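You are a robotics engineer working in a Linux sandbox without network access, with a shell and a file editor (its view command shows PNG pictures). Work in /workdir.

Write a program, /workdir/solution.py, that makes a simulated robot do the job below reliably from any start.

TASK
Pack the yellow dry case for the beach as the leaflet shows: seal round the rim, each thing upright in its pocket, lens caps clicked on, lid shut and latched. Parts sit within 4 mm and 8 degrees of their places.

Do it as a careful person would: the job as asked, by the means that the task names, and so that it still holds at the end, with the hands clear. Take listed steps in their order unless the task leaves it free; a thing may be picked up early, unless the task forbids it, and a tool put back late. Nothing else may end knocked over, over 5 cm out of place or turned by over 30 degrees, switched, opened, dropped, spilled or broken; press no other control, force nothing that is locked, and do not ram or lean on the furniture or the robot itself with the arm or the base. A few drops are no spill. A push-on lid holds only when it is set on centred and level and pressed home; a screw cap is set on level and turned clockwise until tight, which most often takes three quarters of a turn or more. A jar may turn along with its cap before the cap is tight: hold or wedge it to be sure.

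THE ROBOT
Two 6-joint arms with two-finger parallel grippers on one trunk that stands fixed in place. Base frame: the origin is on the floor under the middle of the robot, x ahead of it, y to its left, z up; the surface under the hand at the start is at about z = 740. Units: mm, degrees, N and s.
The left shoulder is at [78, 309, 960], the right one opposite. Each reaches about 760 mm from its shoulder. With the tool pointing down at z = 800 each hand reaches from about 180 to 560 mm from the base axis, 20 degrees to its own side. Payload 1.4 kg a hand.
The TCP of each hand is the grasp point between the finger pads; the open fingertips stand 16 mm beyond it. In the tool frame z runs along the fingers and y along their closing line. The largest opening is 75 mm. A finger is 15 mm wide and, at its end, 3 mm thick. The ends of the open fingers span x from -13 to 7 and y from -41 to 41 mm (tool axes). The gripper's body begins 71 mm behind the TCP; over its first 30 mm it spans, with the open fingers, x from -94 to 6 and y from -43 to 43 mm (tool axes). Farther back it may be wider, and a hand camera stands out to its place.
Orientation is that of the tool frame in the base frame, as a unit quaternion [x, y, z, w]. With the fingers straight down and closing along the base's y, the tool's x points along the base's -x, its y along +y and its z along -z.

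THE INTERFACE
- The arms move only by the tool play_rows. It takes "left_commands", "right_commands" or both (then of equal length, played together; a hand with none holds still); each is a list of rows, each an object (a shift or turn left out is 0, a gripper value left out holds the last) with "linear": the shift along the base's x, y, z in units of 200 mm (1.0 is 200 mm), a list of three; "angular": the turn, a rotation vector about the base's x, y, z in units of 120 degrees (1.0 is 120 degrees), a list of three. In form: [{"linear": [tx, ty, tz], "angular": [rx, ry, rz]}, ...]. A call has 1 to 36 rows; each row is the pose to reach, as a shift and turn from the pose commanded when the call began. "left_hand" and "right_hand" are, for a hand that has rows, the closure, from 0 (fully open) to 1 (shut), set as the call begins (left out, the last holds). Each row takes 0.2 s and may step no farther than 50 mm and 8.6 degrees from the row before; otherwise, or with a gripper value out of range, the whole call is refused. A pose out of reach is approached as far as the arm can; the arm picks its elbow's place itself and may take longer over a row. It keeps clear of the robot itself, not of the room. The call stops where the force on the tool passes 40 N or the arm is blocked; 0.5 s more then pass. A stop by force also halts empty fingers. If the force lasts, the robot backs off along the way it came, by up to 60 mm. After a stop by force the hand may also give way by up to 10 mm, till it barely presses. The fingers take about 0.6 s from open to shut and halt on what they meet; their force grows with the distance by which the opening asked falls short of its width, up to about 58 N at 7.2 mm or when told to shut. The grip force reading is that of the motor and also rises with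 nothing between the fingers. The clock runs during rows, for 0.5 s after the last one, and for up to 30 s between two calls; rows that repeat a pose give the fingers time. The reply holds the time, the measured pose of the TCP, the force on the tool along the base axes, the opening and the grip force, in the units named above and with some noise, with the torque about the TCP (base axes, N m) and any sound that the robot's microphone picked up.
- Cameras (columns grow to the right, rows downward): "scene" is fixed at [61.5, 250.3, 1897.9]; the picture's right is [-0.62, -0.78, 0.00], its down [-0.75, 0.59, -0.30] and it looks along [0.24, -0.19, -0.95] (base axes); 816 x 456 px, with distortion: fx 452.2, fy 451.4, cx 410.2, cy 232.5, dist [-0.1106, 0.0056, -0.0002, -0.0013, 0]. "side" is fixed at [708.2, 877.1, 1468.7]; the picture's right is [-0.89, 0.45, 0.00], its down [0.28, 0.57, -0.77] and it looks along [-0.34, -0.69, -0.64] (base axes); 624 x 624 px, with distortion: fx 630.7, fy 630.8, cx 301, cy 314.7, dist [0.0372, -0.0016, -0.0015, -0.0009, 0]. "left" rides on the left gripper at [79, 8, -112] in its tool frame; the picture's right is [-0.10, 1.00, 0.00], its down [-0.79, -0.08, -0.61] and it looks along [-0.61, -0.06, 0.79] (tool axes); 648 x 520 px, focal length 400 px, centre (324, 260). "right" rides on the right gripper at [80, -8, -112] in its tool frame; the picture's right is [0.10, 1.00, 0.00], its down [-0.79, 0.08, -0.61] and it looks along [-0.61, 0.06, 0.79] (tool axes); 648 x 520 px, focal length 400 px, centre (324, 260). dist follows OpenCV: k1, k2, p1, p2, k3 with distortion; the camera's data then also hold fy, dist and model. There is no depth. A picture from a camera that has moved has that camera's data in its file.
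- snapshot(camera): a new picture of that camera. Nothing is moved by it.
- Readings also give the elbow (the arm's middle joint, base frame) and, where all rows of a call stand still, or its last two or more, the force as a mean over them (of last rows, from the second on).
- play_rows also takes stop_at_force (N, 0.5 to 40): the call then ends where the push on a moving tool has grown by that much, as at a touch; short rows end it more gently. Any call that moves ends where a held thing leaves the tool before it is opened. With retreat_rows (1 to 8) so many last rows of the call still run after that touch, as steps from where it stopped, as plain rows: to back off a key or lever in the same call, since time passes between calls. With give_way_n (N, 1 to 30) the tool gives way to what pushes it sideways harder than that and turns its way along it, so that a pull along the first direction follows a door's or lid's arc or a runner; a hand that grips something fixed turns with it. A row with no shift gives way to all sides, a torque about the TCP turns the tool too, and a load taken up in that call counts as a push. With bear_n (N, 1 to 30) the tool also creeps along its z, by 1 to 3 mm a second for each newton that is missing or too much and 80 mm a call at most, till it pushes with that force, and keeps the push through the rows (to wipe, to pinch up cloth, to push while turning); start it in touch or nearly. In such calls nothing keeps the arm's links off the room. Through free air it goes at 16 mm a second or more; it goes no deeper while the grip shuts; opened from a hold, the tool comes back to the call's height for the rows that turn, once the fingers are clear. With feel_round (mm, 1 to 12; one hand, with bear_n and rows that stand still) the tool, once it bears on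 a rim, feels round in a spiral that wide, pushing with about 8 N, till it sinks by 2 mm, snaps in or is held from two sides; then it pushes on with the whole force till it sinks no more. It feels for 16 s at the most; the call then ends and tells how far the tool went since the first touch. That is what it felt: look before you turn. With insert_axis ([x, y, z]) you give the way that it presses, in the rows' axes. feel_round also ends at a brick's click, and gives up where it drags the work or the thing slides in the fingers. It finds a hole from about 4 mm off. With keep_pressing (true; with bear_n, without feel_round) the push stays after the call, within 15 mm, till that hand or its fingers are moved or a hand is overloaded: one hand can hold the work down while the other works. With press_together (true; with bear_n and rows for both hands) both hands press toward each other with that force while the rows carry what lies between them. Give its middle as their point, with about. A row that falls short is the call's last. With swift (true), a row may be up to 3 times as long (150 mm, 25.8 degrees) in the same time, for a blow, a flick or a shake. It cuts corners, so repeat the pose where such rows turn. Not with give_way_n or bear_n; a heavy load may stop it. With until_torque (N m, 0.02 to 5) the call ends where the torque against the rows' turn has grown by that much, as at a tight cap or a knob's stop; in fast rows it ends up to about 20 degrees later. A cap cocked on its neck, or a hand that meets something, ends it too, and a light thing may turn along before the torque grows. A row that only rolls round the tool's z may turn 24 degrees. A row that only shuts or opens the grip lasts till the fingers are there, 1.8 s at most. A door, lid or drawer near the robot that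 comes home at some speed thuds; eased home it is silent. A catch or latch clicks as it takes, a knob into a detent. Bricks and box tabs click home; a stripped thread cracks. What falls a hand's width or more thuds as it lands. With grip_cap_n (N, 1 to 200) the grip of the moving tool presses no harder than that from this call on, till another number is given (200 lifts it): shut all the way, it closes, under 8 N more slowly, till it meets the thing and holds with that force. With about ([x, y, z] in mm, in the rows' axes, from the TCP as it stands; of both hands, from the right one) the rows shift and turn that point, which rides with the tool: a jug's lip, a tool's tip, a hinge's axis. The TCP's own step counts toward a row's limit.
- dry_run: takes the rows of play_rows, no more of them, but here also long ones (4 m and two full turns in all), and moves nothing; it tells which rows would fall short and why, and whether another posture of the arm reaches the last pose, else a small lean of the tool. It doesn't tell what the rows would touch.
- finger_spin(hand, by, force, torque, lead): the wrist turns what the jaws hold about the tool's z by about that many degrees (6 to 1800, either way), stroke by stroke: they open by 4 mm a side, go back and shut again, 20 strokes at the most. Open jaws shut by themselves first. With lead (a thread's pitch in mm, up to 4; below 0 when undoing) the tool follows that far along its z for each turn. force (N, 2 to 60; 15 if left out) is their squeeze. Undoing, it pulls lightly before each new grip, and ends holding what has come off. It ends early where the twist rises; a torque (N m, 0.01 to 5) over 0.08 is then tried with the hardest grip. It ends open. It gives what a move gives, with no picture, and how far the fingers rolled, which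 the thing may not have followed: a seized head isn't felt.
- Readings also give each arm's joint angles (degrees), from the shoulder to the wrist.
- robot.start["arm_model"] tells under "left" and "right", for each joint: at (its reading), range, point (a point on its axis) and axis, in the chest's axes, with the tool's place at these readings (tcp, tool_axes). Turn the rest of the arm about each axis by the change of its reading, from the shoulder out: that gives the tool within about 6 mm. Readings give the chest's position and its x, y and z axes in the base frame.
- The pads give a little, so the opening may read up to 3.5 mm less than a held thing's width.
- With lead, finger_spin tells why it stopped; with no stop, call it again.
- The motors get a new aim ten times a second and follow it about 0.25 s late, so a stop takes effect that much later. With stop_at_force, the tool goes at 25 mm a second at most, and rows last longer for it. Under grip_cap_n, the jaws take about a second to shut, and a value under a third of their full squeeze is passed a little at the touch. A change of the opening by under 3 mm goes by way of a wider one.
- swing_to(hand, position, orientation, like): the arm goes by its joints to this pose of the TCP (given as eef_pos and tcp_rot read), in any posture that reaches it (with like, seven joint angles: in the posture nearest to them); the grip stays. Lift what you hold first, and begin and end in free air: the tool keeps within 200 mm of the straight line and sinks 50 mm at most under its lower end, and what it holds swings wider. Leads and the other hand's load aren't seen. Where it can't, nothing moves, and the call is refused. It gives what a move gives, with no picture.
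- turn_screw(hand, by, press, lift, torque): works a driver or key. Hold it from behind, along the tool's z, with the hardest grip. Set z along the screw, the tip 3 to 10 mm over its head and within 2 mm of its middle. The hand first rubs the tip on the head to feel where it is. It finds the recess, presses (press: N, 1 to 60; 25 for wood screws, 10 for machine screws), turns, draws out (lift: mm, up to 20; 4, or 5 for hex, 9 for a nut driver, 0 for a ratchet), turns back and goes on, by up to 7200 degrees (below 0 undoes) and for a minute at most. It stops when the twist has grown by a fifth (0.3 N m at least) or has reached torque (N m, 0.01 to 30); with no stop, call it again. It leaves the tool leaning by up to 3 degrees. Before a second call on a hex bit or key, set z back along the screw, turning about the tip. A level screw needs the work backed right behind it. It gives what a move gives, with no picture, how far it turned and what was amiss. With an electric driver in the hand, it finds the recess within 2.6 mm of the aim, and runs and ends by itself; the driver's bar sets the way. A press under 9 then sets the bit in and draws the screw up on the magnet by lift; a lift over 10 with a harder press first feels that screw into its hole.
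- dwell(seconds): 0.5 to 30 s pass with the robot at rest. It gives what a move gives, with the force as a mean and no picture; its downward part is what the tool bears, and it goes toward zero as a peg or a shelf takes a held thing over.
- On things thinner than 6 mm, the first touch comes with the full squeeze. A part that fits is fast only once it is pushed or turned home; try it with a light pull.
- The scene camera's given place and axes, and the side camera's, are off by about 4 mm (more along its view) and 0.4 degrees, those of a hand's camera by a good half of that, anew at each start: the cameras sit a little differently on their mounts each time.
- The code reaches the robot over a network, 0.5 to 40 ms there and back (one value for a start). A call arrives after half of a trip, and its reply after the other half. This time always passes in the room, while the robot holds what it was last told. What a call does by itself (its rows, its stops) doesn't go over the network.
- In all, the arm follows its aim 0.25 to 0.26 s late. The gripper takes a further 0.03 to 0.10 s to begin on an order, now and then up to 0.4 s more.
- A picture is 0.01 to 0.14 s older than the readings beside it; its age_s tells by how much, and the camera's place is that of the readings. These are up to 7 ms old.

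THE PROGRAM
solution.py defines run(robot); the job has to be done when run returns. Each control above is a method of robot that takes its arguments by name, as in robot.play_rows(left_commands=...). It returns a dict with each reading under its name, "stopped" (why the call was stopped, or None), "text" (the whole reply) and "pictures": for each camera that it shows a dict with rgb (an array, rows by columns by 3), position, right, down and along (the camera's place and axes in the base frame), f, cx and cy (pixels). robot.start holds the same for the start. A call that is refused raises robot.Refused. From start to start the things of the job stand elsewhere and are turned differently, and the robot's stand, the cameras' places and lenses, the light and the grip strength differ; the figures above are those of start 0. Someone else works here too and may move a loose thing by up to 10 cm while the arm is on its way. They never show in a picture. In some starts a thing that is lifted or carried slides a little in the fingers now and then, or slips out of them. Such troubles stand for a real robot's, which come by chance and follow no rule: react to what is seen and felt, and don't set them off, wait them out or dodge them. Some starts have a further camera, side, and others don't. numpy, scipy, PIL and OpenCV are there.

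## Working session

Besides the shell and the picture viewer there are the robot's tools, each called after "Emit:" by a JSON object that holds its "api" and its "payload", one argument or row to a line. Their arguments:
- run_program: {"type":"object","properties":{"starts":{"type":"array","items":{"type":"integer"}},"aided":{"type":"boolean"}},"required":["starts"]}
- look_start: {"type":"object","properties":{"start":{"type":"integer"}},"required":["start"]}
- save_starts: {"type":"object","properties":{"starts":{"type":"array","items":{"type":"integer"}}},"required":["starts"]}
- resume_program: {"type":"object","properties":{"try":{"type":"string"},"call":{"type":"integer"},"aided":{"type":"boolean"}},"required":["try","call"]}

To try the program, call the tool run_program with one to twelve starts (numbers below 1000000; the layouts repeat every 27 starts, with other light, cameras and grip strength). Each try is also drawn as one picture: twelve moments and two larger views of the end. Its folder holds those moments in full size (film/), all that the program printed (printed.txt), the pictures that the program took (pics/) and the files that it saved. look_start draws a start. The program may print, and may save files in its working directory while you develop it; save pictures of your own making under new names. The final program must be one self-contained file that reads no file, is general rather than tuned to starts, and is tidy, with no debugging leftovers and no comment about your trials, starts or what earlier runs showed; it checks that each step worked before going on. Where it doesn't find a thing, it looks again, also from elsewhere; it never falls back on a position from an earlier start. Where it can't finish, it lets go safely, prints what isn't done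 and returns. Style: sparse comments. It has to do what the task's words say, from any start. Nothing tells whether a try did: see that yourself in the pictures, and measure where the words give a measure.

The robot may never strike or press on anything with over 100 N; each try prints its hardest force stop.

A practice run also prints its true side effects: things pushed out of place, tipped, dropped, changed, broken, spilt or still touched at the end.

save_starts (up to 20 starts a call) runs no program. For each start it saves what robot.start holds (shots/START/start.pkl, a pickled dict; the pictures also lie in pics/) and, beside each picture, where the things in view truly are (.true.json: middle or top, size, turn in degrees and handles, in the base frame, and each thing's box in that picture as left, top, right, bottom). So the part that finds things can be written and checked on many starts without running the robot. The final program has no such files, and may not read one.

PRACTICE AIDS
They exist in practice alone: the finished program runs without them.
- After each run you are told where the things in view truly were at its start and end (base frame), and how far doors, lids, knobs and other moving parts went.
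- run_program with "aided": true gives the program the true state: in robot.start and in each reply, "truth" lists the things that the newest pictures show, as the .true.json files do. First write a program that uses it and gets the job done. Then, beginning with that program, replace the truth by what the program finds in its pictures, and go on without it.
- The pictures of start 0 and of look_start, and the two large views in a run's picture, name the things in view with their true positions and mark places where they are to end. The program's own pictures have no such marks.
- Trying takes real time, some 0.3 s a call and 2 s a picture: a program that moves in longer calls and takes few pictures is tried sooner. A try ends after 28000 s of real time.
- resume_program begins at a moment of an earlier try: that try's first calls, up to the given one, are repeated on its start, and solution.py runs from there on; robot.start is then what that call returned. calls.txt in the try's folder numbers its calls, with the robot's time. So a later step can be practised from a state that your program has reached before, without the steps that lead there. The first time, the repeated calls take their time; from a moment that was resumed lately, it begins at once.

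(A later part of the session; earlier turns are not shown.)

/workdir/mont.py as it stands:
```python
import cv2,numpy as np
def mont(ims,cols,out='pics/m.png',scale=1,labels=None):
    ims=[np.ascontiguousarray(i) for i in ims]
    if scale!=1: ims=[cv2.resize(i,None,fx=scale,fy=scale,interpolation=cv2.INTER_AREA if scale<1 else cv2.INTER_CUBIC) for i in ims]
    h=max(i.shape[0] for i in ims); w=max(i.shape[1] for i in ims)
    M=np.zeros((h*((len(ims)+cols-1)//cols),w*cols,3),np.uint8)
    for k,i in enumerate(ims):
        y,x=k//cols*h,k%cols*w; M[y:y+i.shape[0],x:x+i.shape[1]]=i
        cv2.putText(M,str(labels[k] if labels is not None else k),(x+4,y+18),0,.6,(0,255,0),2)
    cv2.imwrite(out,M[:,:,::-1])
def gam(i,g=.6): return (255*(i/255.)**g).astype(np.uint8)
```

```bash
cd /workdir; cat kal.py; cat lib.py; cat tj.py; cat dev/rec.py; cat g.sh
```

```text
from lib import *
import os
if not os.path.exists('/tmp/kal.pkl'):
  R=[]
  for d in sorted(glob.glob('runs/02[2-7]*')):
    try: D=loadrun(d[5:])
    except Exception: continue
    W=[e for e in D['log'] if e.get('world')]
    if not W: continue
    case=[tT(t) for t in D['start']['truth'] if t['name']=='dry case'][0];w=W[0]['world'];ev=[];plan=None
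    for e in D['log']:
        if e.get('reply',{}).get('truth'): last=e['reply']['truth']
        if e.get('tag')=='case moved': break
        if e.get('tag')=='plan': plan=e
        if e.get('tag') in('case','spot') and 'T' in e:
            c=D['calls'][e['n']];h=c['args'].get('camera')
            if h not in HANDS: continue
            read=camera_pose(c['reply']['pictures'][h])@inv(nominal_mount(h));seen=w['arms'][h=='right']['mount']@inv(e['eye'])@e['T']
            if e['tag']=='case':
                cs=[tT(t) for t in last if t['name']=='dry case']
                if cs and norm(gap(case,cs[0]))>1.5: break
                if len(e['marks'][0][0])>60 and np.mean(abs(e['marks'][0][1])<1)>.6: ev.append(('c',h,read,seen,len(e['marks'][0][0])))
            elif plan and e['name']==plan['name'] and e.get('merit',0)>1.4 and e['n']-plan['n']<=4:
                p=apply(seen,(0,0,SHAPES[e['name']].height/2));est=apply(e['T'],(0,0,SHAPES[e['name']].height/2));plan=None
                cc=[t for t in last if NM.get(t['name'])==e['name']]
                if cc:
                    t=min(cc,key=lambda t:norm(est-t['centre']))
                    if t['tilt']<3: ev.append(('s',h,read,p,apply(inv(case),t['centre'])))
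    R.append((d[5:],inv(w['scene_error'])@w['case'],case,ev))
  pickle.dump(R,open('/tmp/kal.pkl','wb'))
R=pickle.load(open('/tmp/kal.pkl','rb'))
def true(h,read,x):
    q=ik(h,read);T=fk(h,q+x[:6]+np.r_[0,x[6:9]*sag_torques(h,q),0,0]+np.r_[0,0,0,0,x[15]*np.sin(q[5]*RAD),0]+np.r_[0,0,0,x[16]*np.cos(q[5]*RAD),0,0])
    return shift(*x[9:12])@T@shift(*x[12:15])
def trial(sp,yaw,noise=(1.1,1.1,.9,.2,.2,.2)):
    E=[];C=[];N=len(sp);worst=[]
    for name,before,case,ev in R:
        x=np.zeros(2*N+3);x[[1,2,7,8]]=x[np.add([1,2,7,8],N)]=.3,.3,.14,.2;x[-3:]=*before[:2,3],yaw_of(before)
        P=np.diag(np.square(list(sp)*2+[7,7,yaw]));k=0;e0=len(E)
        for kind,h,read,seen,z in ev:
            own=slice(0,N) if h=='left' else slice(N,2*N)
            if kind=='s': E.append(apply(inv(flat(*x[-3:]))@true(h,read,x[own]),seen)-z);continue
            f=lambda x:log6(inv(flat(*x[-3:]))@true(h,read,x[own])@seen)
            P=P+np.diag(np.square(([.015]*6+[0]*(N-6))*2+[.15,.15,.05]));p=x;k+=1
            idx=[i for i in list(range(2*N+3))[own]+[2*N,2*N+1,2*N+2] if P[i,i]>0]
            for it in range(2 if k<11 else 1):
                r=f(x);H=np.zeros((6,len(x)))
                if it==0 and k>10: C.append(r)
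                for i in idx: d=x.copy();d[i]+=.01;H[:,i]=(f(d)-r)*100
                K=P@H.T@inv(H@P@H.T+np.diag(np.square(noise)));x=p-K@(r+H@(p-x))
            P=P-K@H@P
        if len(E)>e0: worst.append(norm(E[e0:],axis=1).max())
    E=np.array(E);print(sp[9:],yaw,noise[0],noise[3],'spot rms',np.sqrt((E**2).mean(0)),'worst',np.sort(worst)[-4:].round(),'case',np.sqrt(np.square(C).mean(0)),flush=True)
b=[1.6,1.2,1.4,4,3,4,.03,.08,.5]
for a in eval(sys.argv[1]): trial(*a)
import glob,pickle,time,sys,json
_src=''.join(open(f).read() for f in sorted(glob.glob('/workdir/src/*.py')))
open('/tmp/_all.py','w').write(_src)
exec(compile(_src,'/tmp/_all.py','exec'))
from mont import *
from lsd import truth
np.set_printoptions(precision=2,suppress=True,linewidth=170)
NM={'wide lens':'wide lens','macro lens':'macro lens','large lens cap':'large cap','small lens cap':'small cap','orange power bank':'power bank','spare phone':'phone','spare battery':'battery','silica gel canister':'canister','pocket card reader':'card reader','camera card':'card','case seal':'seal','dry case':'case','slotted block':'stand'}
def tT(t): return flat(*t['centre'][:2],t['yaw'],t['foot_top_z'][0])
def shot(s): return pickle.load(open(f'/workdir/shots/{s}/start.pkl','rb'))
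def drawfit(f,k=0,size=330,pad=14):
    v=f.sources[k][0];ss=[s for s in f.sights(f.step) if s.view is v]
    if not ss: return cv2.resize(gam(v.picture['rgb']),(size,size))
    s=ss[0];o,w=s.measure(3);lo,hi=s.uv.min(0)-pad,s.uv.max(0)+pad;z=size/(hi-lo).max();c=(lo+hi)/2
    A=np.array([[-z,0,size/2+z*c[0]],[0,-z,size/2+z*c[1]]]);im=cv2.warpAffine(gam(v.picture['rgb'],.65),A,(size,size),flags=cv2.INTER_CUBIC)
    for u,e,ww in zip(s.uv@A[:,:2].T+A[:,2],o,w): cv2.circle(im,tuple((u*8).round().astype(int)),6,(0,255,0) if abs(e)<.8 and ww>.3 else (255,0,0),-1,cv2.LINE_AA,3)
    return im
def loadrun(name):
    d=(glob.glob(f'/workdir/runs/{name}') or sorted(glob.glob(f'/workdir/runs/{name}*')))[-1];D=pickle.load(open(d+'/log.pkl','rb'));D['dir']=d;D['calls']={e['n']:e for e in D['log'] if 'call' in e}
    return D
def getpic(D,n):
    if 'files' not in D:
        F=sorted((f for f in glob.glob(D['dir']+'/pics/*.png') if not f.split('/')[-1].startswith('000_')),key=lambda f:int(f.split('/')[-1].split('_')[0]))
        N=[k for k,e in D['calls'].items() if e.get('reply',{}).get('pictures')];D['files']=dict(zip(N[::-1],F[::-1]))
    c,p=list(D['calls'][n]['reply']['pictures'].items())[0]
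    return dict(p,rgb=cv2.imread(D['files'][n])[:,:,::-1].copy())
class Replay:
    """feeds recorded replies back in order"""
    class Refused(Exception): pass
    class End(BaseException): pass
    def __init__(s,D,upto=10**9): s.D=D;s.start=D['start'];s.n=0;s.upto=upto;s.log=[]
    def note(s,*a,**k): pass
    def __getattr__(s,name):
        def f(**k):
            s.n+=1;e=s.D['calls'].get(s.n)
            if e is None or s.n>s.upto or e['call']!=name: raise s.End(s.n,name)
            r=dict(e['reply'])
            if r.get('pictures'): r['pictures']={list(r['pictures'])[0]:getpic(s.D,s.n)}
            return r
        return f
def state_at(D,n):
    while n>0 and 'left_eef_pos' not in D['calls'][n].get('reply',{}): n-=1
    return D['calls'][n]['reply'] if n else D['start']
def snaps(D): return [(n,e['args']['camera']) for n,e in D['calls'].items() if e['call']=='snapshot']
def NOTE(*a,**k): pass
def restore(D,n=10**9):
    d=[e for e in D['log'] if e.get('world') and e['n']<=n][-1]['world'];w=World(Replay(D))
    for k,v in d.items():
        if k not in('robot','scene','state','arms','loose'): setattr(w,k,v)
    for a,x in zip(w.arms,d['arms']): vars(a).update(x)
    w.loose=[Thing(*t) for t in d['loose']]
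    return w
def viewat(D,w,n):
    w.state.update(state_at(D,n));a=w.arms[D['calls'][n]['args']['camera']=='right'];return a,a.view_of(getpic(D,n))
from lib import *
# true joint errors per view
def truejoints(D,w,n):
    arm,view=viewat(D,w,n);tr=state_at(D,n).get('truth',[]);src=[]
    things=[Thing(NM[t['name']],tT(t)) for t in tr if t['name'] in NM and NM[t['name']] not in('case','stand') and t['tilt']<2]
    case=[tT(t) for t in D['start']['truth'] if t['name']=='dry case'][0]
    ph=[tT(t) for t in D['start']['truth'] if t['name']=='spare phone'];S=[s for t in things for s in t.solids()]
    def wrapsrc(s,M):
        def edges(view,T):
            E=s[2](view,T@M).copy();E[:,:3]=apply(M,E[:,:3]);E[:,3:6]=E[:,3:6]@M[:3,:3].T;E[:,6:9]=E[:,6:9]@M[:3,:3].T;return E
        return view,np.eye(4),edges
    src=[wrapsrc(case_source(view,w.filled,S),case)]+[wrapsrc(shape_source(view,t.shape,[s for u in things if u is not t for s in u.solids()]+tray_solids(case)),t.T) for t in things if t.T[2,3]<742]
    if ph: src.append(wrapsrc(shape_source(view,BARE_STAND,S),ph[0]@shift(0,-25,-6)))
    q=ik(arm.hand,view.read);best=None;off=w.case@inv(case)
    for d4,d5 in ((0,0),(0,-7),(0,7),(-7,0)):
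        T0=view.T@inv(fk(arm.hand,q+arm.bias(q,arm.errors)+[0,0,0,d4,d5,0])@arm.mount)@off
        f=Fit(src,T0,(6,6,5,2,2,2),view.T);f=Fit(src,f.T,(4,4,4,1,1,1),view.T)
        if best is None or f.quality*min(f.count,150)>best.quality*min(best.count,150): best=f
    return q,ik(arm.hand,inv(best.T)@view.T@inv(arm.mount))-q,best
if __name__=='__main__':
  D=loadrun(sys.argv[1]);w=restore(D,int(sys.argv[3]))
  for n,c in snaps(D):
    if c==sys.argv[2] and n<int(sys.argv[4]):
        if n>60: w.filled=restore(D,n).filled
        else: w.filled=[]
        q,e,f=truejoints(D,w,n)
        if f.quality>.55 and f.count>120: print(n,q.round(),'pitch',round(q[1:4].sum()),e.round(1),round(f.quality,2),f.count,flush=True)


import pickle as _pk, time as _tm, traceback as _tb, sys as _sys, copy as _cp
np.set_printoptions(precision=1,suppress=True,linewidth=250)
_NM={'wide lens':'wide lens','macro lens':'macro lens','large lens cap':'large cap','small lens cap':'small cap','orange power bank':'power bank','spare phone':'phone','spare battery':'battery','silica gel canister':'canister','pocket card reader':'card reader','camera card':'card','case seal':'seal','dry case':'case','slotted block':'stand'}
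def _tT(t): return flat(*t['centre'][:2],t['yaw'],t['foot_top_z'][0])
LIMIT=2400
class Rec:
    """records calls"""
    def __init__(s,robot):
        s._r=robot; s.start=robot.start; s.Refused=robot.Refused; s.log=[]; s.t0=_tm.time(); s.n=0; s.out=open('o.txt','w')
    def __getattr__(s,name):
        def f(**k):
            s.n+=1
            if _tm.time()-s.t0>LIMIT: raise RuntimeError('dev time limit')
            try: r=getattr(s._r,name)(**k)
            except s.Refused as e: s.log.append(dict(n=s.n,call=name,args=k,refused=str(e))); print(s.n,'REFUSED',e,file=s.out); raise
            s.log.append(dict(n=s.n,call=name,args=k,reply={a:(b if a!='pictures' else {c:{x:y for x,y in p.items() if x!='rgb'} for c,p in b.items()}) for a,b in r.items()}))
            ex=[x for x in r['text'].split('\n') if not x.startswith(('left_','right_','chest','t:','taken','stops so far')) and 'joints allow' not in x]
            if ex and name!='snapshot': print(s.n,'TEXT',' | '.join(ex)[:260],file=s.out,flush=True)
            return r
        return f
def NOTE(tag,fit=None,world=None,**k):
    e=dict(n=REC.n,tag=tag,**k);s=' '.join(f'{a}={str(b).replace("np.float64","")}' for a,b in k.items())
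    if fit:
        s+=f' q={fit.quality:.2f}/{fit.count}';e['T']=fit.sources[0][1]@fit.T;e['eye']=fit.sources[0][0].T
        e['marks']=[(x.uv.astype(np.float32),*np.float32(x.measure(3))) for x in fit.sights(fit.step)]
    if world:
        w=_cp.copy(world);w.robot=w.scene=w.state=None
        e['world']=_cp.deepcopy(dict(vars(w),arms=[{a:b for a,b in vars(x).items() if a not in('robot','state')} for x in w.arms],loose=[(t.name,t.T) for t in w.loose]))
    REC.log.append(e);print(REC.n,tag,' '.join(s.split()).replace('[ ','['),file=REC.out,flush=True)
def restore(robot,d):
    w=World(robot)
    for k,v in d.items():
        if k not in('robot','scene','state','arms','loose'): setattr(w,k,v)
    for a,x in zip(w.arms,d['arms']): vars(a).update(x)
    w.loose=[Thing(*t) for t in d['loose']]
    return w
_run=globals().get('run')
def run(robot):
    global REC
    REC=Rec(robot); t=_tm.process_time()
    try: globals().get('main',_run)(REC)
    except Exception: _tb.print_exc(limit=-4,file=_sys.stdout);_tb.print_exc(limit=-4,file=REC.out)
    finally: print(REC.n,'cpu',round(_tm.process_time()-t),file=REC.out,flush=True);_pk.dump(dict(start=robot.start,log=REC.log),open('log.pkl','wb'))
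#!/bin/bash
# g.sh RUN : the unusual lines of each start
for d in /workdir/runs/$1*; do echo "== $(basename $d)"; awk '
/ plan /{ if(p!="" && ($1-n>33 || odd)) print p" ["$1-n"]" buf; p=$0; n=$1; buf=""; odd=($0~/passes=[1-9]|name=tab/); next}
/SETBACK|SLID|SKIP|moved|elsewhere|REFUSED|Error|latch angle|found/ || (/TEXT/ && !/heard: (snap|click)$/){ if(p=="") print; else {buf=buf"\n    "substr($0,1,130); odd=1}}
/cpu/{print p buf; print}' $d/o.txt | cut -c1-150; done
```

```bash
cd /workdir; sed -n 298,368p src/f_world.py; cat src/g_grasp.py
```

```text
        else:
            raise Setback("the case is not to be seen")
        self.case = Fit([case_source(view, solids=screens)], found[0][1], (5, 5, 0, 0, 0, 2.5)).T
        found = sweep(view, LEAFLET, (480, -520), (900, 520), 180, rot(2, np.arange(-112, -66, 4)), 9, screens)
        if found and found[0][0] > 0.5:
            self.leaflet = Fit([shape_source(view, LEAFLET, screens)], found[0][1], (8, 8, 0, 0, 0, 2)).T
        self.front_x = table_front(view, screens + self.case_solids())

    def screens_near(self, thing, radius, arm):
        but = [thing] + [rider for rider in self.riders(thing) if rider.name == "phone"]
        screens = [s for s in self.screens(arm, but) if s.distance(thing.centre) < radius + 330]
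        return screens if self.sunk(thing) > 4 else [s for s in screens if s.distance(thing.foot) > 4]

    def fit_thing(self, view, thing, T, screens, spread, pivot):
        """Edge fit by the thing's colours; where shade or clutter spoil that, by any edges, which counts for less."""
        fit = Fit([shape_source(view, thing.shape, screens, ground=self.ground(Thing(thing.name, T)))], T, spread, pivot)
        if fit.quality > 0.6:
            return fit
        plain = Fit([shape_source(view, thing.shape, screens, ground=None)], T, spread, pivot)
        plain.quality -= 0.15
        return max(fit, plain, key=lambda f: f.quality)

    def match(self, view, thing, radius, screens):
        """Merit and pose of the best match for the thing: as it was or, given a radius, upright on the table."""
        shape, sunk = thing.shape, self.sunk(thing) > 4
        grain = max(shape.size.max() / 90, norm(thing.centre - view.eye) / 170)
        bedded = self.bedded(thing.name, thing.T)
        if radius:
            found = search(view, shape, thing.foot[:2], radius, turns_for(shape, grain), grain, screens)
            found = [f for f in found if f[0] > 0.42 and self.is_vacant(thing, f[1])]
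        else:
            was = Thing(thing.name, thing.T if bedded is None else bedded)
            found = search(view, shape, was.foot[:2], 10, [shift(*-was.foot) @ was.T], grain, screens, was.foot[2], self.ground(was))
            found = [f for f in found[:2] if f[0] > 0.42]
            if not any(score > 0.6 for score, _ in found):
                found.append((0.55, was.T))

        def refined(T):
            tilts = (0.3, 0.3) if radius or bedded is not None else (5, 0.3) if sunk else (3, 3)
            spin = 0 if shape.is_round and abs(T[2, 2]) > 0.9 else 250 / shape.size.max()
            level = shift(*Thing(thing.name, T).foot) @ rot(2, yaw_of(T))
            return self.fit_thing(view, thing, T, screens, (2, 2, 1.2, *tilts, spin), level)

        fits = [(score + fit.quality, fit) for score, T in found[:3] for fit in [refined(T)]]
        merit, fit = max(fits, key=lambda f: f[0], default=(0, None))
        NOTE("spot", name=thing.name, radius=radius, merit=round(merit, 2), fit=fit)
        return (merit, fit.T) if fit and fit.quality > 0.45 else (0, None)

    def spot(self, view, thing, radius=0, arm=None, least=1.22):
        """The thing's pose in this view; None if it is not there, or if what is there may as well be another."""
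        screens = self.screens_near(thing, radius, arm)
        merit, T = self.match(view, thing, radius, screens)
        if merit > least and radius and thing.name in LOOK_ALIKES:
            rivals = [Thing(name, T) for name in LOOK_ALIKES if name != thing.name]
            least = max(self.match(view, rival, 0, screens)[0] for rival in rivals) + 0.1
        return T if merit > least else None

    def slot_of(self, thing):
        """The thing's pose in the stand's frame if it stands in a slot of its kind, or else None."""
        lies = inv(self.find("stand").T) @ thing.T
        for name, x, y in STAND_SLOTS:
            if name == thing.name and norm(lies[:2, 3] - (x, y)) < 25 and lean_of(lies) < 25 and self.sunk(thing) > 4:
                return flat(x, y, yaw_of(lies) - wrap(yaw_of(lies), 180), STAND_FLOOR_Z)
        return None

    def spot_in_slot(self, view, thing, slot, arm):
        """Seen edge-on, a thing in the stand is placed by the stand; its own edges only tell how it leans."""
        stand = self.find("stand")
        source, spread = shape_source(view, BARE_STAND, self.screens(arm, [stand])), np.array([3, 3, 1.5, 0.4, 0.4, 1.5])
        starts = [Fit([source], flat(*stand.T[:2, 3], yaw_of(stand.T)), spread * wide).T for wide in (1, (4, 4, 3, 1, 1, 2))]
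        fit = max((Fit([source], T, spread) for T in starts), key=lambda f: f.quality)


# ---------------------------------------------------------------- choosing grasps

# How far (lean, twist) the pads may be off a thing's faces; closing then draws it into line.
SQUARE = [(0, 0)]
SKEWS = (SQUARE, [(lean, twist) for lean in (0, -4, 4, -8, 8) for twist in (0, -12, 12)],
         [(lean, twist) for lean in (0, -12, 12, -16, 16, -20, 20) for twist in (0, -12, 12, -24, 24)])
PASS_COST, LID_COST = 4.0, 8.0


def way_out(poses, distance, upward=1.0):
    """The poses drawn back along the fingers and, by that weight, upward."""
    out = np.multiply(UP, upward) - poses[..., :3, 2]
    moved = poses.copy()
    moved[..., :3, 3] += distance * out / norm(out, axis=-1, keepdims=True)
    return moved


def dipped(x, y, z, yaw, tilt):
    """The tool pose whose fingertips reach down to z."""
    return tool((x, y, z + max(16 * np.cos(tilt * RAD) + a * np.sin(tilt * RAD) for a in (7, -6))), yaw, tilt)


def tipped(x, y, z, tilt):
    """The same with the fingertips, rather than the TCP, over x and y."""
    return dipped(x - 11 * np.sin(tilt * RAD), y, z, 0, tilt)


def columns(rows):
    return tuple(np.array(column) for column in zip(*rows))


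def clears_palm(name, grasp):
    return Thing(name, None).balls(inv(grasp))[:, 2].min() > -46


def seal_grasps():
    rows = []
    for tilt, side in itertools.product(range(-20, 66, 5), (-1, 1)):
        for face, wall, stations in ((0, 89.8, (-105, -70, -35, 0, 40, 80)), (90, 132.9, (-64, -46, -28, 28, 55))):
            rows += [(rot(2, face) @ tipped(along, side * wall, 4.5, tilt), 6, 0, (tilt / 32) ** 2 + ((along + 30) / 45) ** 2)
                     for along in stations]
    return columns(rows)


@lru_cache
def top_grasps(name, lean=0):
    """Tool poses in the thing's frame, its extent across and along the pads, and a cost."""
    if name == "seal":
        return seal_grasps()
    shape, rows = SHAPES[name], []
    faces = (0, 90) if name in ("battery", "card reader") else (0, 180) if shape.turn == 360 else (0,)
    depths = (-5.5,) if "cap" in name else (10, 6) if "lens" in name else (-2, -6) if name == "card" else (8, 2, -4)
    pivot = shift(z=shape.height * (0.3 if shape.turn == 360 else 0.7))
    for face, (rank, depth), tilt in itertools.product(faces, enumerate(depths), range(-45, 76, 5)):
        length, width = shape.size[:2][::-1 if face == 90 else 1]
        for along in (0, -15, -30, -45, 20) if length > 60 else (0,):
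            G = dipped(along, 0, shape.height - depth - 16, 0, tilt)
            if abs(along) < length / 2 - 5 and clears_palm(name, rot(2, face) @ G):
                cost = (tilt / 32) ** 2 + 0.5 * rank ** 2 + (along / 22) ** 2 + 0.3 * (width > length)
                spread = 2 * (shape.height - pivot[2, 3]) * np.sin(abs(lean) * RAD)
                rows.append((rot(2, face) @ pivot @ rot(0, lean) @ inv(pivot) @ G, width + spread, length, cost))
    return columns(rows)


@lru_cache
def all_grasps(name):
    """Tool poses, widths and costs of the grasps from every side."""
    shape, rows = SHAPES[name], []
    for rest, face, tilt in itertools.product(shape.rests, (0, 90, 180, 270), range(-30, 46, 15)):
        back = inv(rot(2, face) @ rest)
        length, width, height = shape.size @ abs(back[:3, :3])
        if width > 67 or (shape.is_round and abs(back[0, 1]) < 0.5):
            continue
        is_rolling = shape.is_round and abs(back[2, 0]) > 0.5
        depths = [height / 2 + 7] if is_rolling else sorted({min(depth, height - 1.2) for depth in (11, 20)})
        reach = 0 if shape.is_round and not is_rolling else max(0.4 * length - 4, 0)
        for depth, along in itertools.product(depths, sorted({-reach, 0, reach})):
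            G = back @ tipped(along, 0, height - depth, tilt)
            cost = (tilt / 60) ** 2 + (along / 40) ** 2 + 8 / depth
            if clears_palm(name, G):
                rows += [(rot(2, turn) @ G, width, cost) for turn in range(0, 180 if shape.is_round else 1, 30)]
    return columns(rows)


def pose_costs(arm, poses, openings, solids, rise, upward=1.0, enough=7.0, leaves=True):
    """What it costs to work at each pose and to leave it; infinite where the arm cannot."""
    openings = np.broadcast_to(openings, len(poses))
    stations = [poses, way_out(poses, 20, upward), way_out(poses, HOVER, upward), shift(z=rise) @ poses][:4 if leaves else 1]
    free = np.min([arm.slack(P) for P in stations], 0)
    room = np.where(free > 2.5, enough, -1.0)
    for P, opening in itertools.product(stations, np.unique(openings)):
        k = np.flatnonzero((room > 0.5) & (openings == opening))
        if len(k):
            room[k] = np.minimum(room[k], arm_clearance(arm.hand, ik(arm.hand, P[k]), opening, solids, None, enough))
    cost = (np.maximum(14 - free, 0) / 8) ** 3 + ((enough - room) / 5.5) ** 2
    return np.where((room > 0.5) & (openings < 80), cost, np.inf)


def cheapest(costs, count):
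    order = np.argsort(costs)[:count]
    return order[np.isfinite(costs[order])]


class Hold:
    """A hand's grasp of a thing: the tool's pose in the thing's frame, and the same before the fingers close.

    The goal is where this grasp puts the thing; the meeting is where it takes the thing from the other hand.
    """

    def __init__(self, arm, thing, grasp, width, cost, goal=None):
        self.arm, self.thing, self.width, self.cost, self.goal = arm, thing, width, cost, goal
        self.grasp = self.reach = grasp
        self.opening = min(width + 14, 75)
        self.meeting, self.lid_plan, self.first_grasp, self.views = None, None, None, []

    @property
    def is_held(self):
        return self.first_grasp is not None and max(self.width - 5, 0.5) < self.arm.opening < self.width + 5

    @property
    def load(self):
        return self.thing.balls(inv(self.grasp))

    @property
    def pose(self):
        return self.arm.pose @ inv(self.grasp)


class Access:
    """For each top grasp of a thing at T: the arm's cheapest tool pose, the opening it needs, and the cost."""

    def __init__(self, arm, thing, T, solids, spare, rise, skews=SQUARE):
        self.arm, self.thing, self.T = arm, thing, T
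        self.grasps, self.widths = top_grasps(thing.name)[:2]
        self.cost = np.full(len(self.grasps), np.inf)
        self.poses, self.openings = np.zeros_like(self.grasps), np.zeros(len(self.grasps))
        turn = thing.shape.turn
        for (lean, twist), upward in itertools.product(skews, (1.0,) if skews is SQUARE else (1.0, 0.0)):
            if twist and turn != 180:
                continue
            G, width, length, cost = top_grasps(thing.name, lean)
            poses = T @ rot(2, np.arange(0, 360, turn or 15) + twist)[:, None] @ G
            opening = width + spare + length * np.sin(abs(twist) * RAD)
            costs = pose_costs(arm, poses.reshape(-1, 4, 4), np.tile(opening, len(poses)), solids, rise, upward)
            costs = costs.reshape(len(poses), -1) + cost / 2 + 0.6 * abs(lean) + 0.15 * abs(twist) + thing.misgivings(poses)
            k = np.flatnonzero(costs.min(0) < self.cost)
            self.cost[k], self.openings[k], self.poses[k] = costs.min(0)[k], opening[k], poses[costs.argmin(0)[k], k]

    def taking(self, k, give=None):
        hold = Hold(self.arm, self.thing, self.grasps[k], self.widths[k], self.cost[k])
        hold.reach, hold.opening = inv(self.T) @ self.poses[k], min(self.openings[k], 75)
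        if give:
            hold.goal, hold.cost = give.poses[k] @ inv(hold.grasp), hold.cost + give.cost[k]
        return hold

    def givings(self):
        turns = rot(2, np.arange(0, 360, self.thing.shape.turn or 30))
        return [Hold(self.arm, self.thing, G, self.widths[k], self.cost[k], self.poses[k] @ inv(G))
                for k in self.varied(40) for G in turns @ self.grasps[k]]

    def varied(self, count):
        """The cheapest grasps, leaving out those that are much like a cheaper one."""
        kept = []
        for k in cheapest(self.cost, 400):
            if len(kept) < count and all(norm(gap(self.grasps[k], self.grasps[j])) > 12 for j in kept):
                kept.append(k)
        return kept


def lying_holds(world, thing, arms, solids):
    grasps, widths, costs = all_grasps(thing.name)
    poses = thing.T @ grasps
    k = np.flatnonzero(poses[:, 2, 2] < -0.3)
    holds = []
    for arm in arms:
        total = costs[k] + thing.misgivings(poses[k]) + 2 + 2 * poses[k, 2, 2]
        total += pose_costs(arm, poses[k], widths[k] + 10, solids, world.sunk(thing) + 6)
        holds += [Hold(arm, thing, grasps[k[j]], widths[k[j]], total[j]) for j in cheapest(total, 10)]
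    for hold in holds:
        hold.opening = min(hold.width + 10, 75)
    return holds


def pass_costs(hold, options):
    """What it costs each of the other hand's holds to take over; infinite where the grippers are in each other's way."""
    grasps = inv(hold.grasp) @ np.array([option.grasp for option in options])
    widths = np.array([option.width for option in options])
    solids = hand_solids(np.eye(4), hold.width)
    room = np.where(grasps[:, 2, 2] < 0.4, 14.0, -1.0)
    stations = [(grasps @ shift(z=-d), 14) for d in (0, 20, 45)] + [(shift(z=d) @ grasps, 0) for d in (0, 20, 45)]
    for (P, spare), width in itertools.product(stations, np.unique(widths)):
        k = np.flatnonzero((room > 3) & (widths == width))
        room[k] = np.minimum(room[k], clearance(moved_balls(P[k], hand_balls(width + spare)), solids, 14.0))
    return np.where(room > 3, [option.cost for option in options] + ((14 - room) / 6) ** 2 + PASS_COST, np.inf)


def plan_meeting(world, hold, onward):
    """A pose, low and if possible beside the case, in which the thing can change hands; or None."""
    solids = world.fixtures([hold.thing])
    turns = np.tile(np.eye(4), (3000, 1, 1))
    turns[:, :3, :3] = Rotation.random(len(turns), random_state=0).as_matrix()
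    across = turns[:, 1] @ (hold.grasp - onward.grasp)[:, 2] * SIGN[hold.arm.hand]
    turns = turns[np.argsort(-across)[:500]] @ shift(z=-hold.thing.shape.height / 2)
    T = np.vstack([shift(x, y, TABLE_Z + z) @ turns for x in (300, 380, 460) for y in (-160, -80, 0, 80, 160)
                   for z in (110, 160, 220)])
    stations = [(h, T @ h.grasp @ shift(z=-d)) for h in (hold, onward) for d in (0, HOVER)]
    free = np.min([h.arm.slack(P) for h, P in stations], 0)
    cost = (np.maximum(20 - free, 0) / 8) ** 2 + (T[:, 2, 3] + np.maximum(world.front_x + 115 - T[:, 0, 3], 0)) / 60
    cost -= np.minimum(norm(T[:, :2, 3] - world.case[:2, 3], axis=1), 220) / 100
    k = cheapest(np.where(free > 8, cost, np.inf), 600)
    for h, P in stations:
        k = k[arm_clearance(h.arm.hand, ik(h.arm.hand, P[k]), h.opening, solids, h.load) > 22]
    for j in k[:40]:
        giver = arm_solids(hold.arm.hand, ik(hold.arm.hand, stations[0][1][j]), hold.width)
        balls = arm_balls(onward.arm.hand, [ik(onward.arm.hand, P[j]) for _, P in stations[2:]], onward.opening)
        if min(clearance(balls, giver[:3]).min(), clearance(balls[:, -13:], giver).min()) > 18:
            return T[j]
    return None


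def outlook(holds, givings):
    """A guess at what is still to pay after each of one hand's holds: less if the other hand can take it straight home."""
    others = [giving for giving in givings if giving.arm is not holds[0].arm]
    detour = min(giving.cost + PASS_COST * (3.5 if giving in others else 2.5) for giving in givings)
    own = np.array([hold.cost for hold in holds])
    return np.min([own + detour] + [pass_costs(g, holds) + g.cost for g in others[::len(others) // 8 + 1]], 0) - own


def plan_passes(world, firsts, gives, limit=np.inf):
    """The cheapest run of holds that starts with one of the first and ends at the goal; or None."""
    thing, order, queue = gives[0].thing, itertools.count(), []
    givings = [giving for give in gives for giving in give.givings()]

    @lru_cache
    def go_betweens(arm):
        holds = [Hold(arm, thing, *row) for row in zip(*all_grasps(thing.name))]
        return holds, outlook(holds, givings)

    def extend(chain, options, to_come):
        costs = chain[-1].cost + pass_costs(chain[-1], options)
        for k in cheapest(costs + to_come, 4):
            onward = copy(options[k])
            onward.cost = costs[k]
            heapq.heappush(queue, (costs[k] + to_come[k] - 1.5 * len(chain), next(order), chain + [onward], False))
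            to_come[k] += 0.5

    for arm in world.arms if givings else ():
        holds = [hold for hold in firsts if hold.arm is arm]
        if holds:
            queue += [(hold.cost + cost, next(order), [hold], False) for hold, cost in zip(holds, outlook(holds, givings))]
    queue = sorted(queue)[:16]
    for _ in range(90):
        if not queue or queue[0][0] >= limit:
            break
        hope, _, chain, is_detour = heapq.heappop(queue)
        hold, other = chain[-1], world.other(chain[-1].arm)
        if is_detour:
            extend(chain, *go_betweens(other))
            continue
        if len(chain) > 1:
            hold.meeting = plan_meeting(world, *chain[-2:])
            if hold.meeting is None:
                continue
            if hold.goal is not None:
                return chain
        lasts = [giving for giving in givings if giving.arm is other]
        if lasts:
            extend(chain, lasts, np.zeros(len(lasts)))
        heapq.heappush(queue, (hope + 0.1, next(order), chain, True))
    return None


def plan_gives(world, thing, place):
    name, x, y, z = place
    goal = world.case @ shift(x, y, LIP_Z - DEPTHS[name] if name == "seal" else z)
    for skews in (SQUARE, [(-3, 0), (3, 0)]):
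        gives = [Access(arm, thing, goal, world.fixtures([thing]), 4, DEPTHS[name] + 6, skews) for arm in world.arms]
        if min(give.cost.min() for give in gives) < np.inf:
            break
    return gives


def plan_holds(world, gives, arms, solids):
    """The holds, hand after hand, that bring a thing to its place if one of the arms takes it; or None."""
    thing, chain, limit = gives[0].thing, None, np.inf
    for skews in SKEWS if lean_of(thing.T) < 40 else ():
        takes = [Access(arm, thing, thing.T, solids, 12, world.sunk(thing) + 6, skews) for arm in arms]
        for hold in [take.taking(k, give) for take in takes for give in gives if give.arm is take.arm
                     for k in cheapest(take.cost + give.cost, 1)]:
            if hold.cost - PASS_COST < limit:
                chain, limit = [hold], hold.cost - PASS_COST
        if thing.name != "seal" and limit > PASS_COST:
            passes = plan_passes(world, [take.taking(k) for take in takes for k in take.varied(60)], gives, limit)
            if passes and passes[-1].cost < limit + 1.5:
                chain, limit = passes, passes[-1].cost - 1.5
        if limit < 2.2 * PASS_COST:
            break
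    return chain if chain or thing.name == "seal" else plan_passes(world, lying_holds(world, thing, arms, solids), gives)


def plan_rests(world, hold):
    """Poses in which the held thing can be left, the best first: as it stood, or on a roomy patch of the table."""
    arm, thing = hold.arm, hold.thing
    solids = world.solids(arm, [thing])
    T = np.array([flat(x, y, yaw) @ rest for x in range(world.front_x + 100, 620, 50) for y in range(-400, 600, 50)
                  for yaw in range(0, 360, 30) for rest in thing.shape.rests if (rest @ hold.grasp)[2, 2] < -0.3])
    room = clearance(moved_balls(T, thing.balls(np.eye(4))), solids[1:], 60.0)
    cost = np.where(room > 10, norm(T[:, :3, 3] - thing.T[:3, 3], axis=1) / 150 - room / 15 - 2 * T[:, 2, 2], np.inf)
    T, cost = np.vstack([[thing.T], T]), np.r_[-10 if lean_of(thing.T) < 15 else np.inf, cost]
    k = cheapest(np.where(arm.slack(T @ hold.grasp) > 2.5, cost, np.inf), 400)
    cost = cost[k] + pose_costs(arm, shift(z=2) @ T[k] @ hold.grasp, hold.width + 8, solids, 8)
    return T[k[cheapest(cost, 4)]]
```

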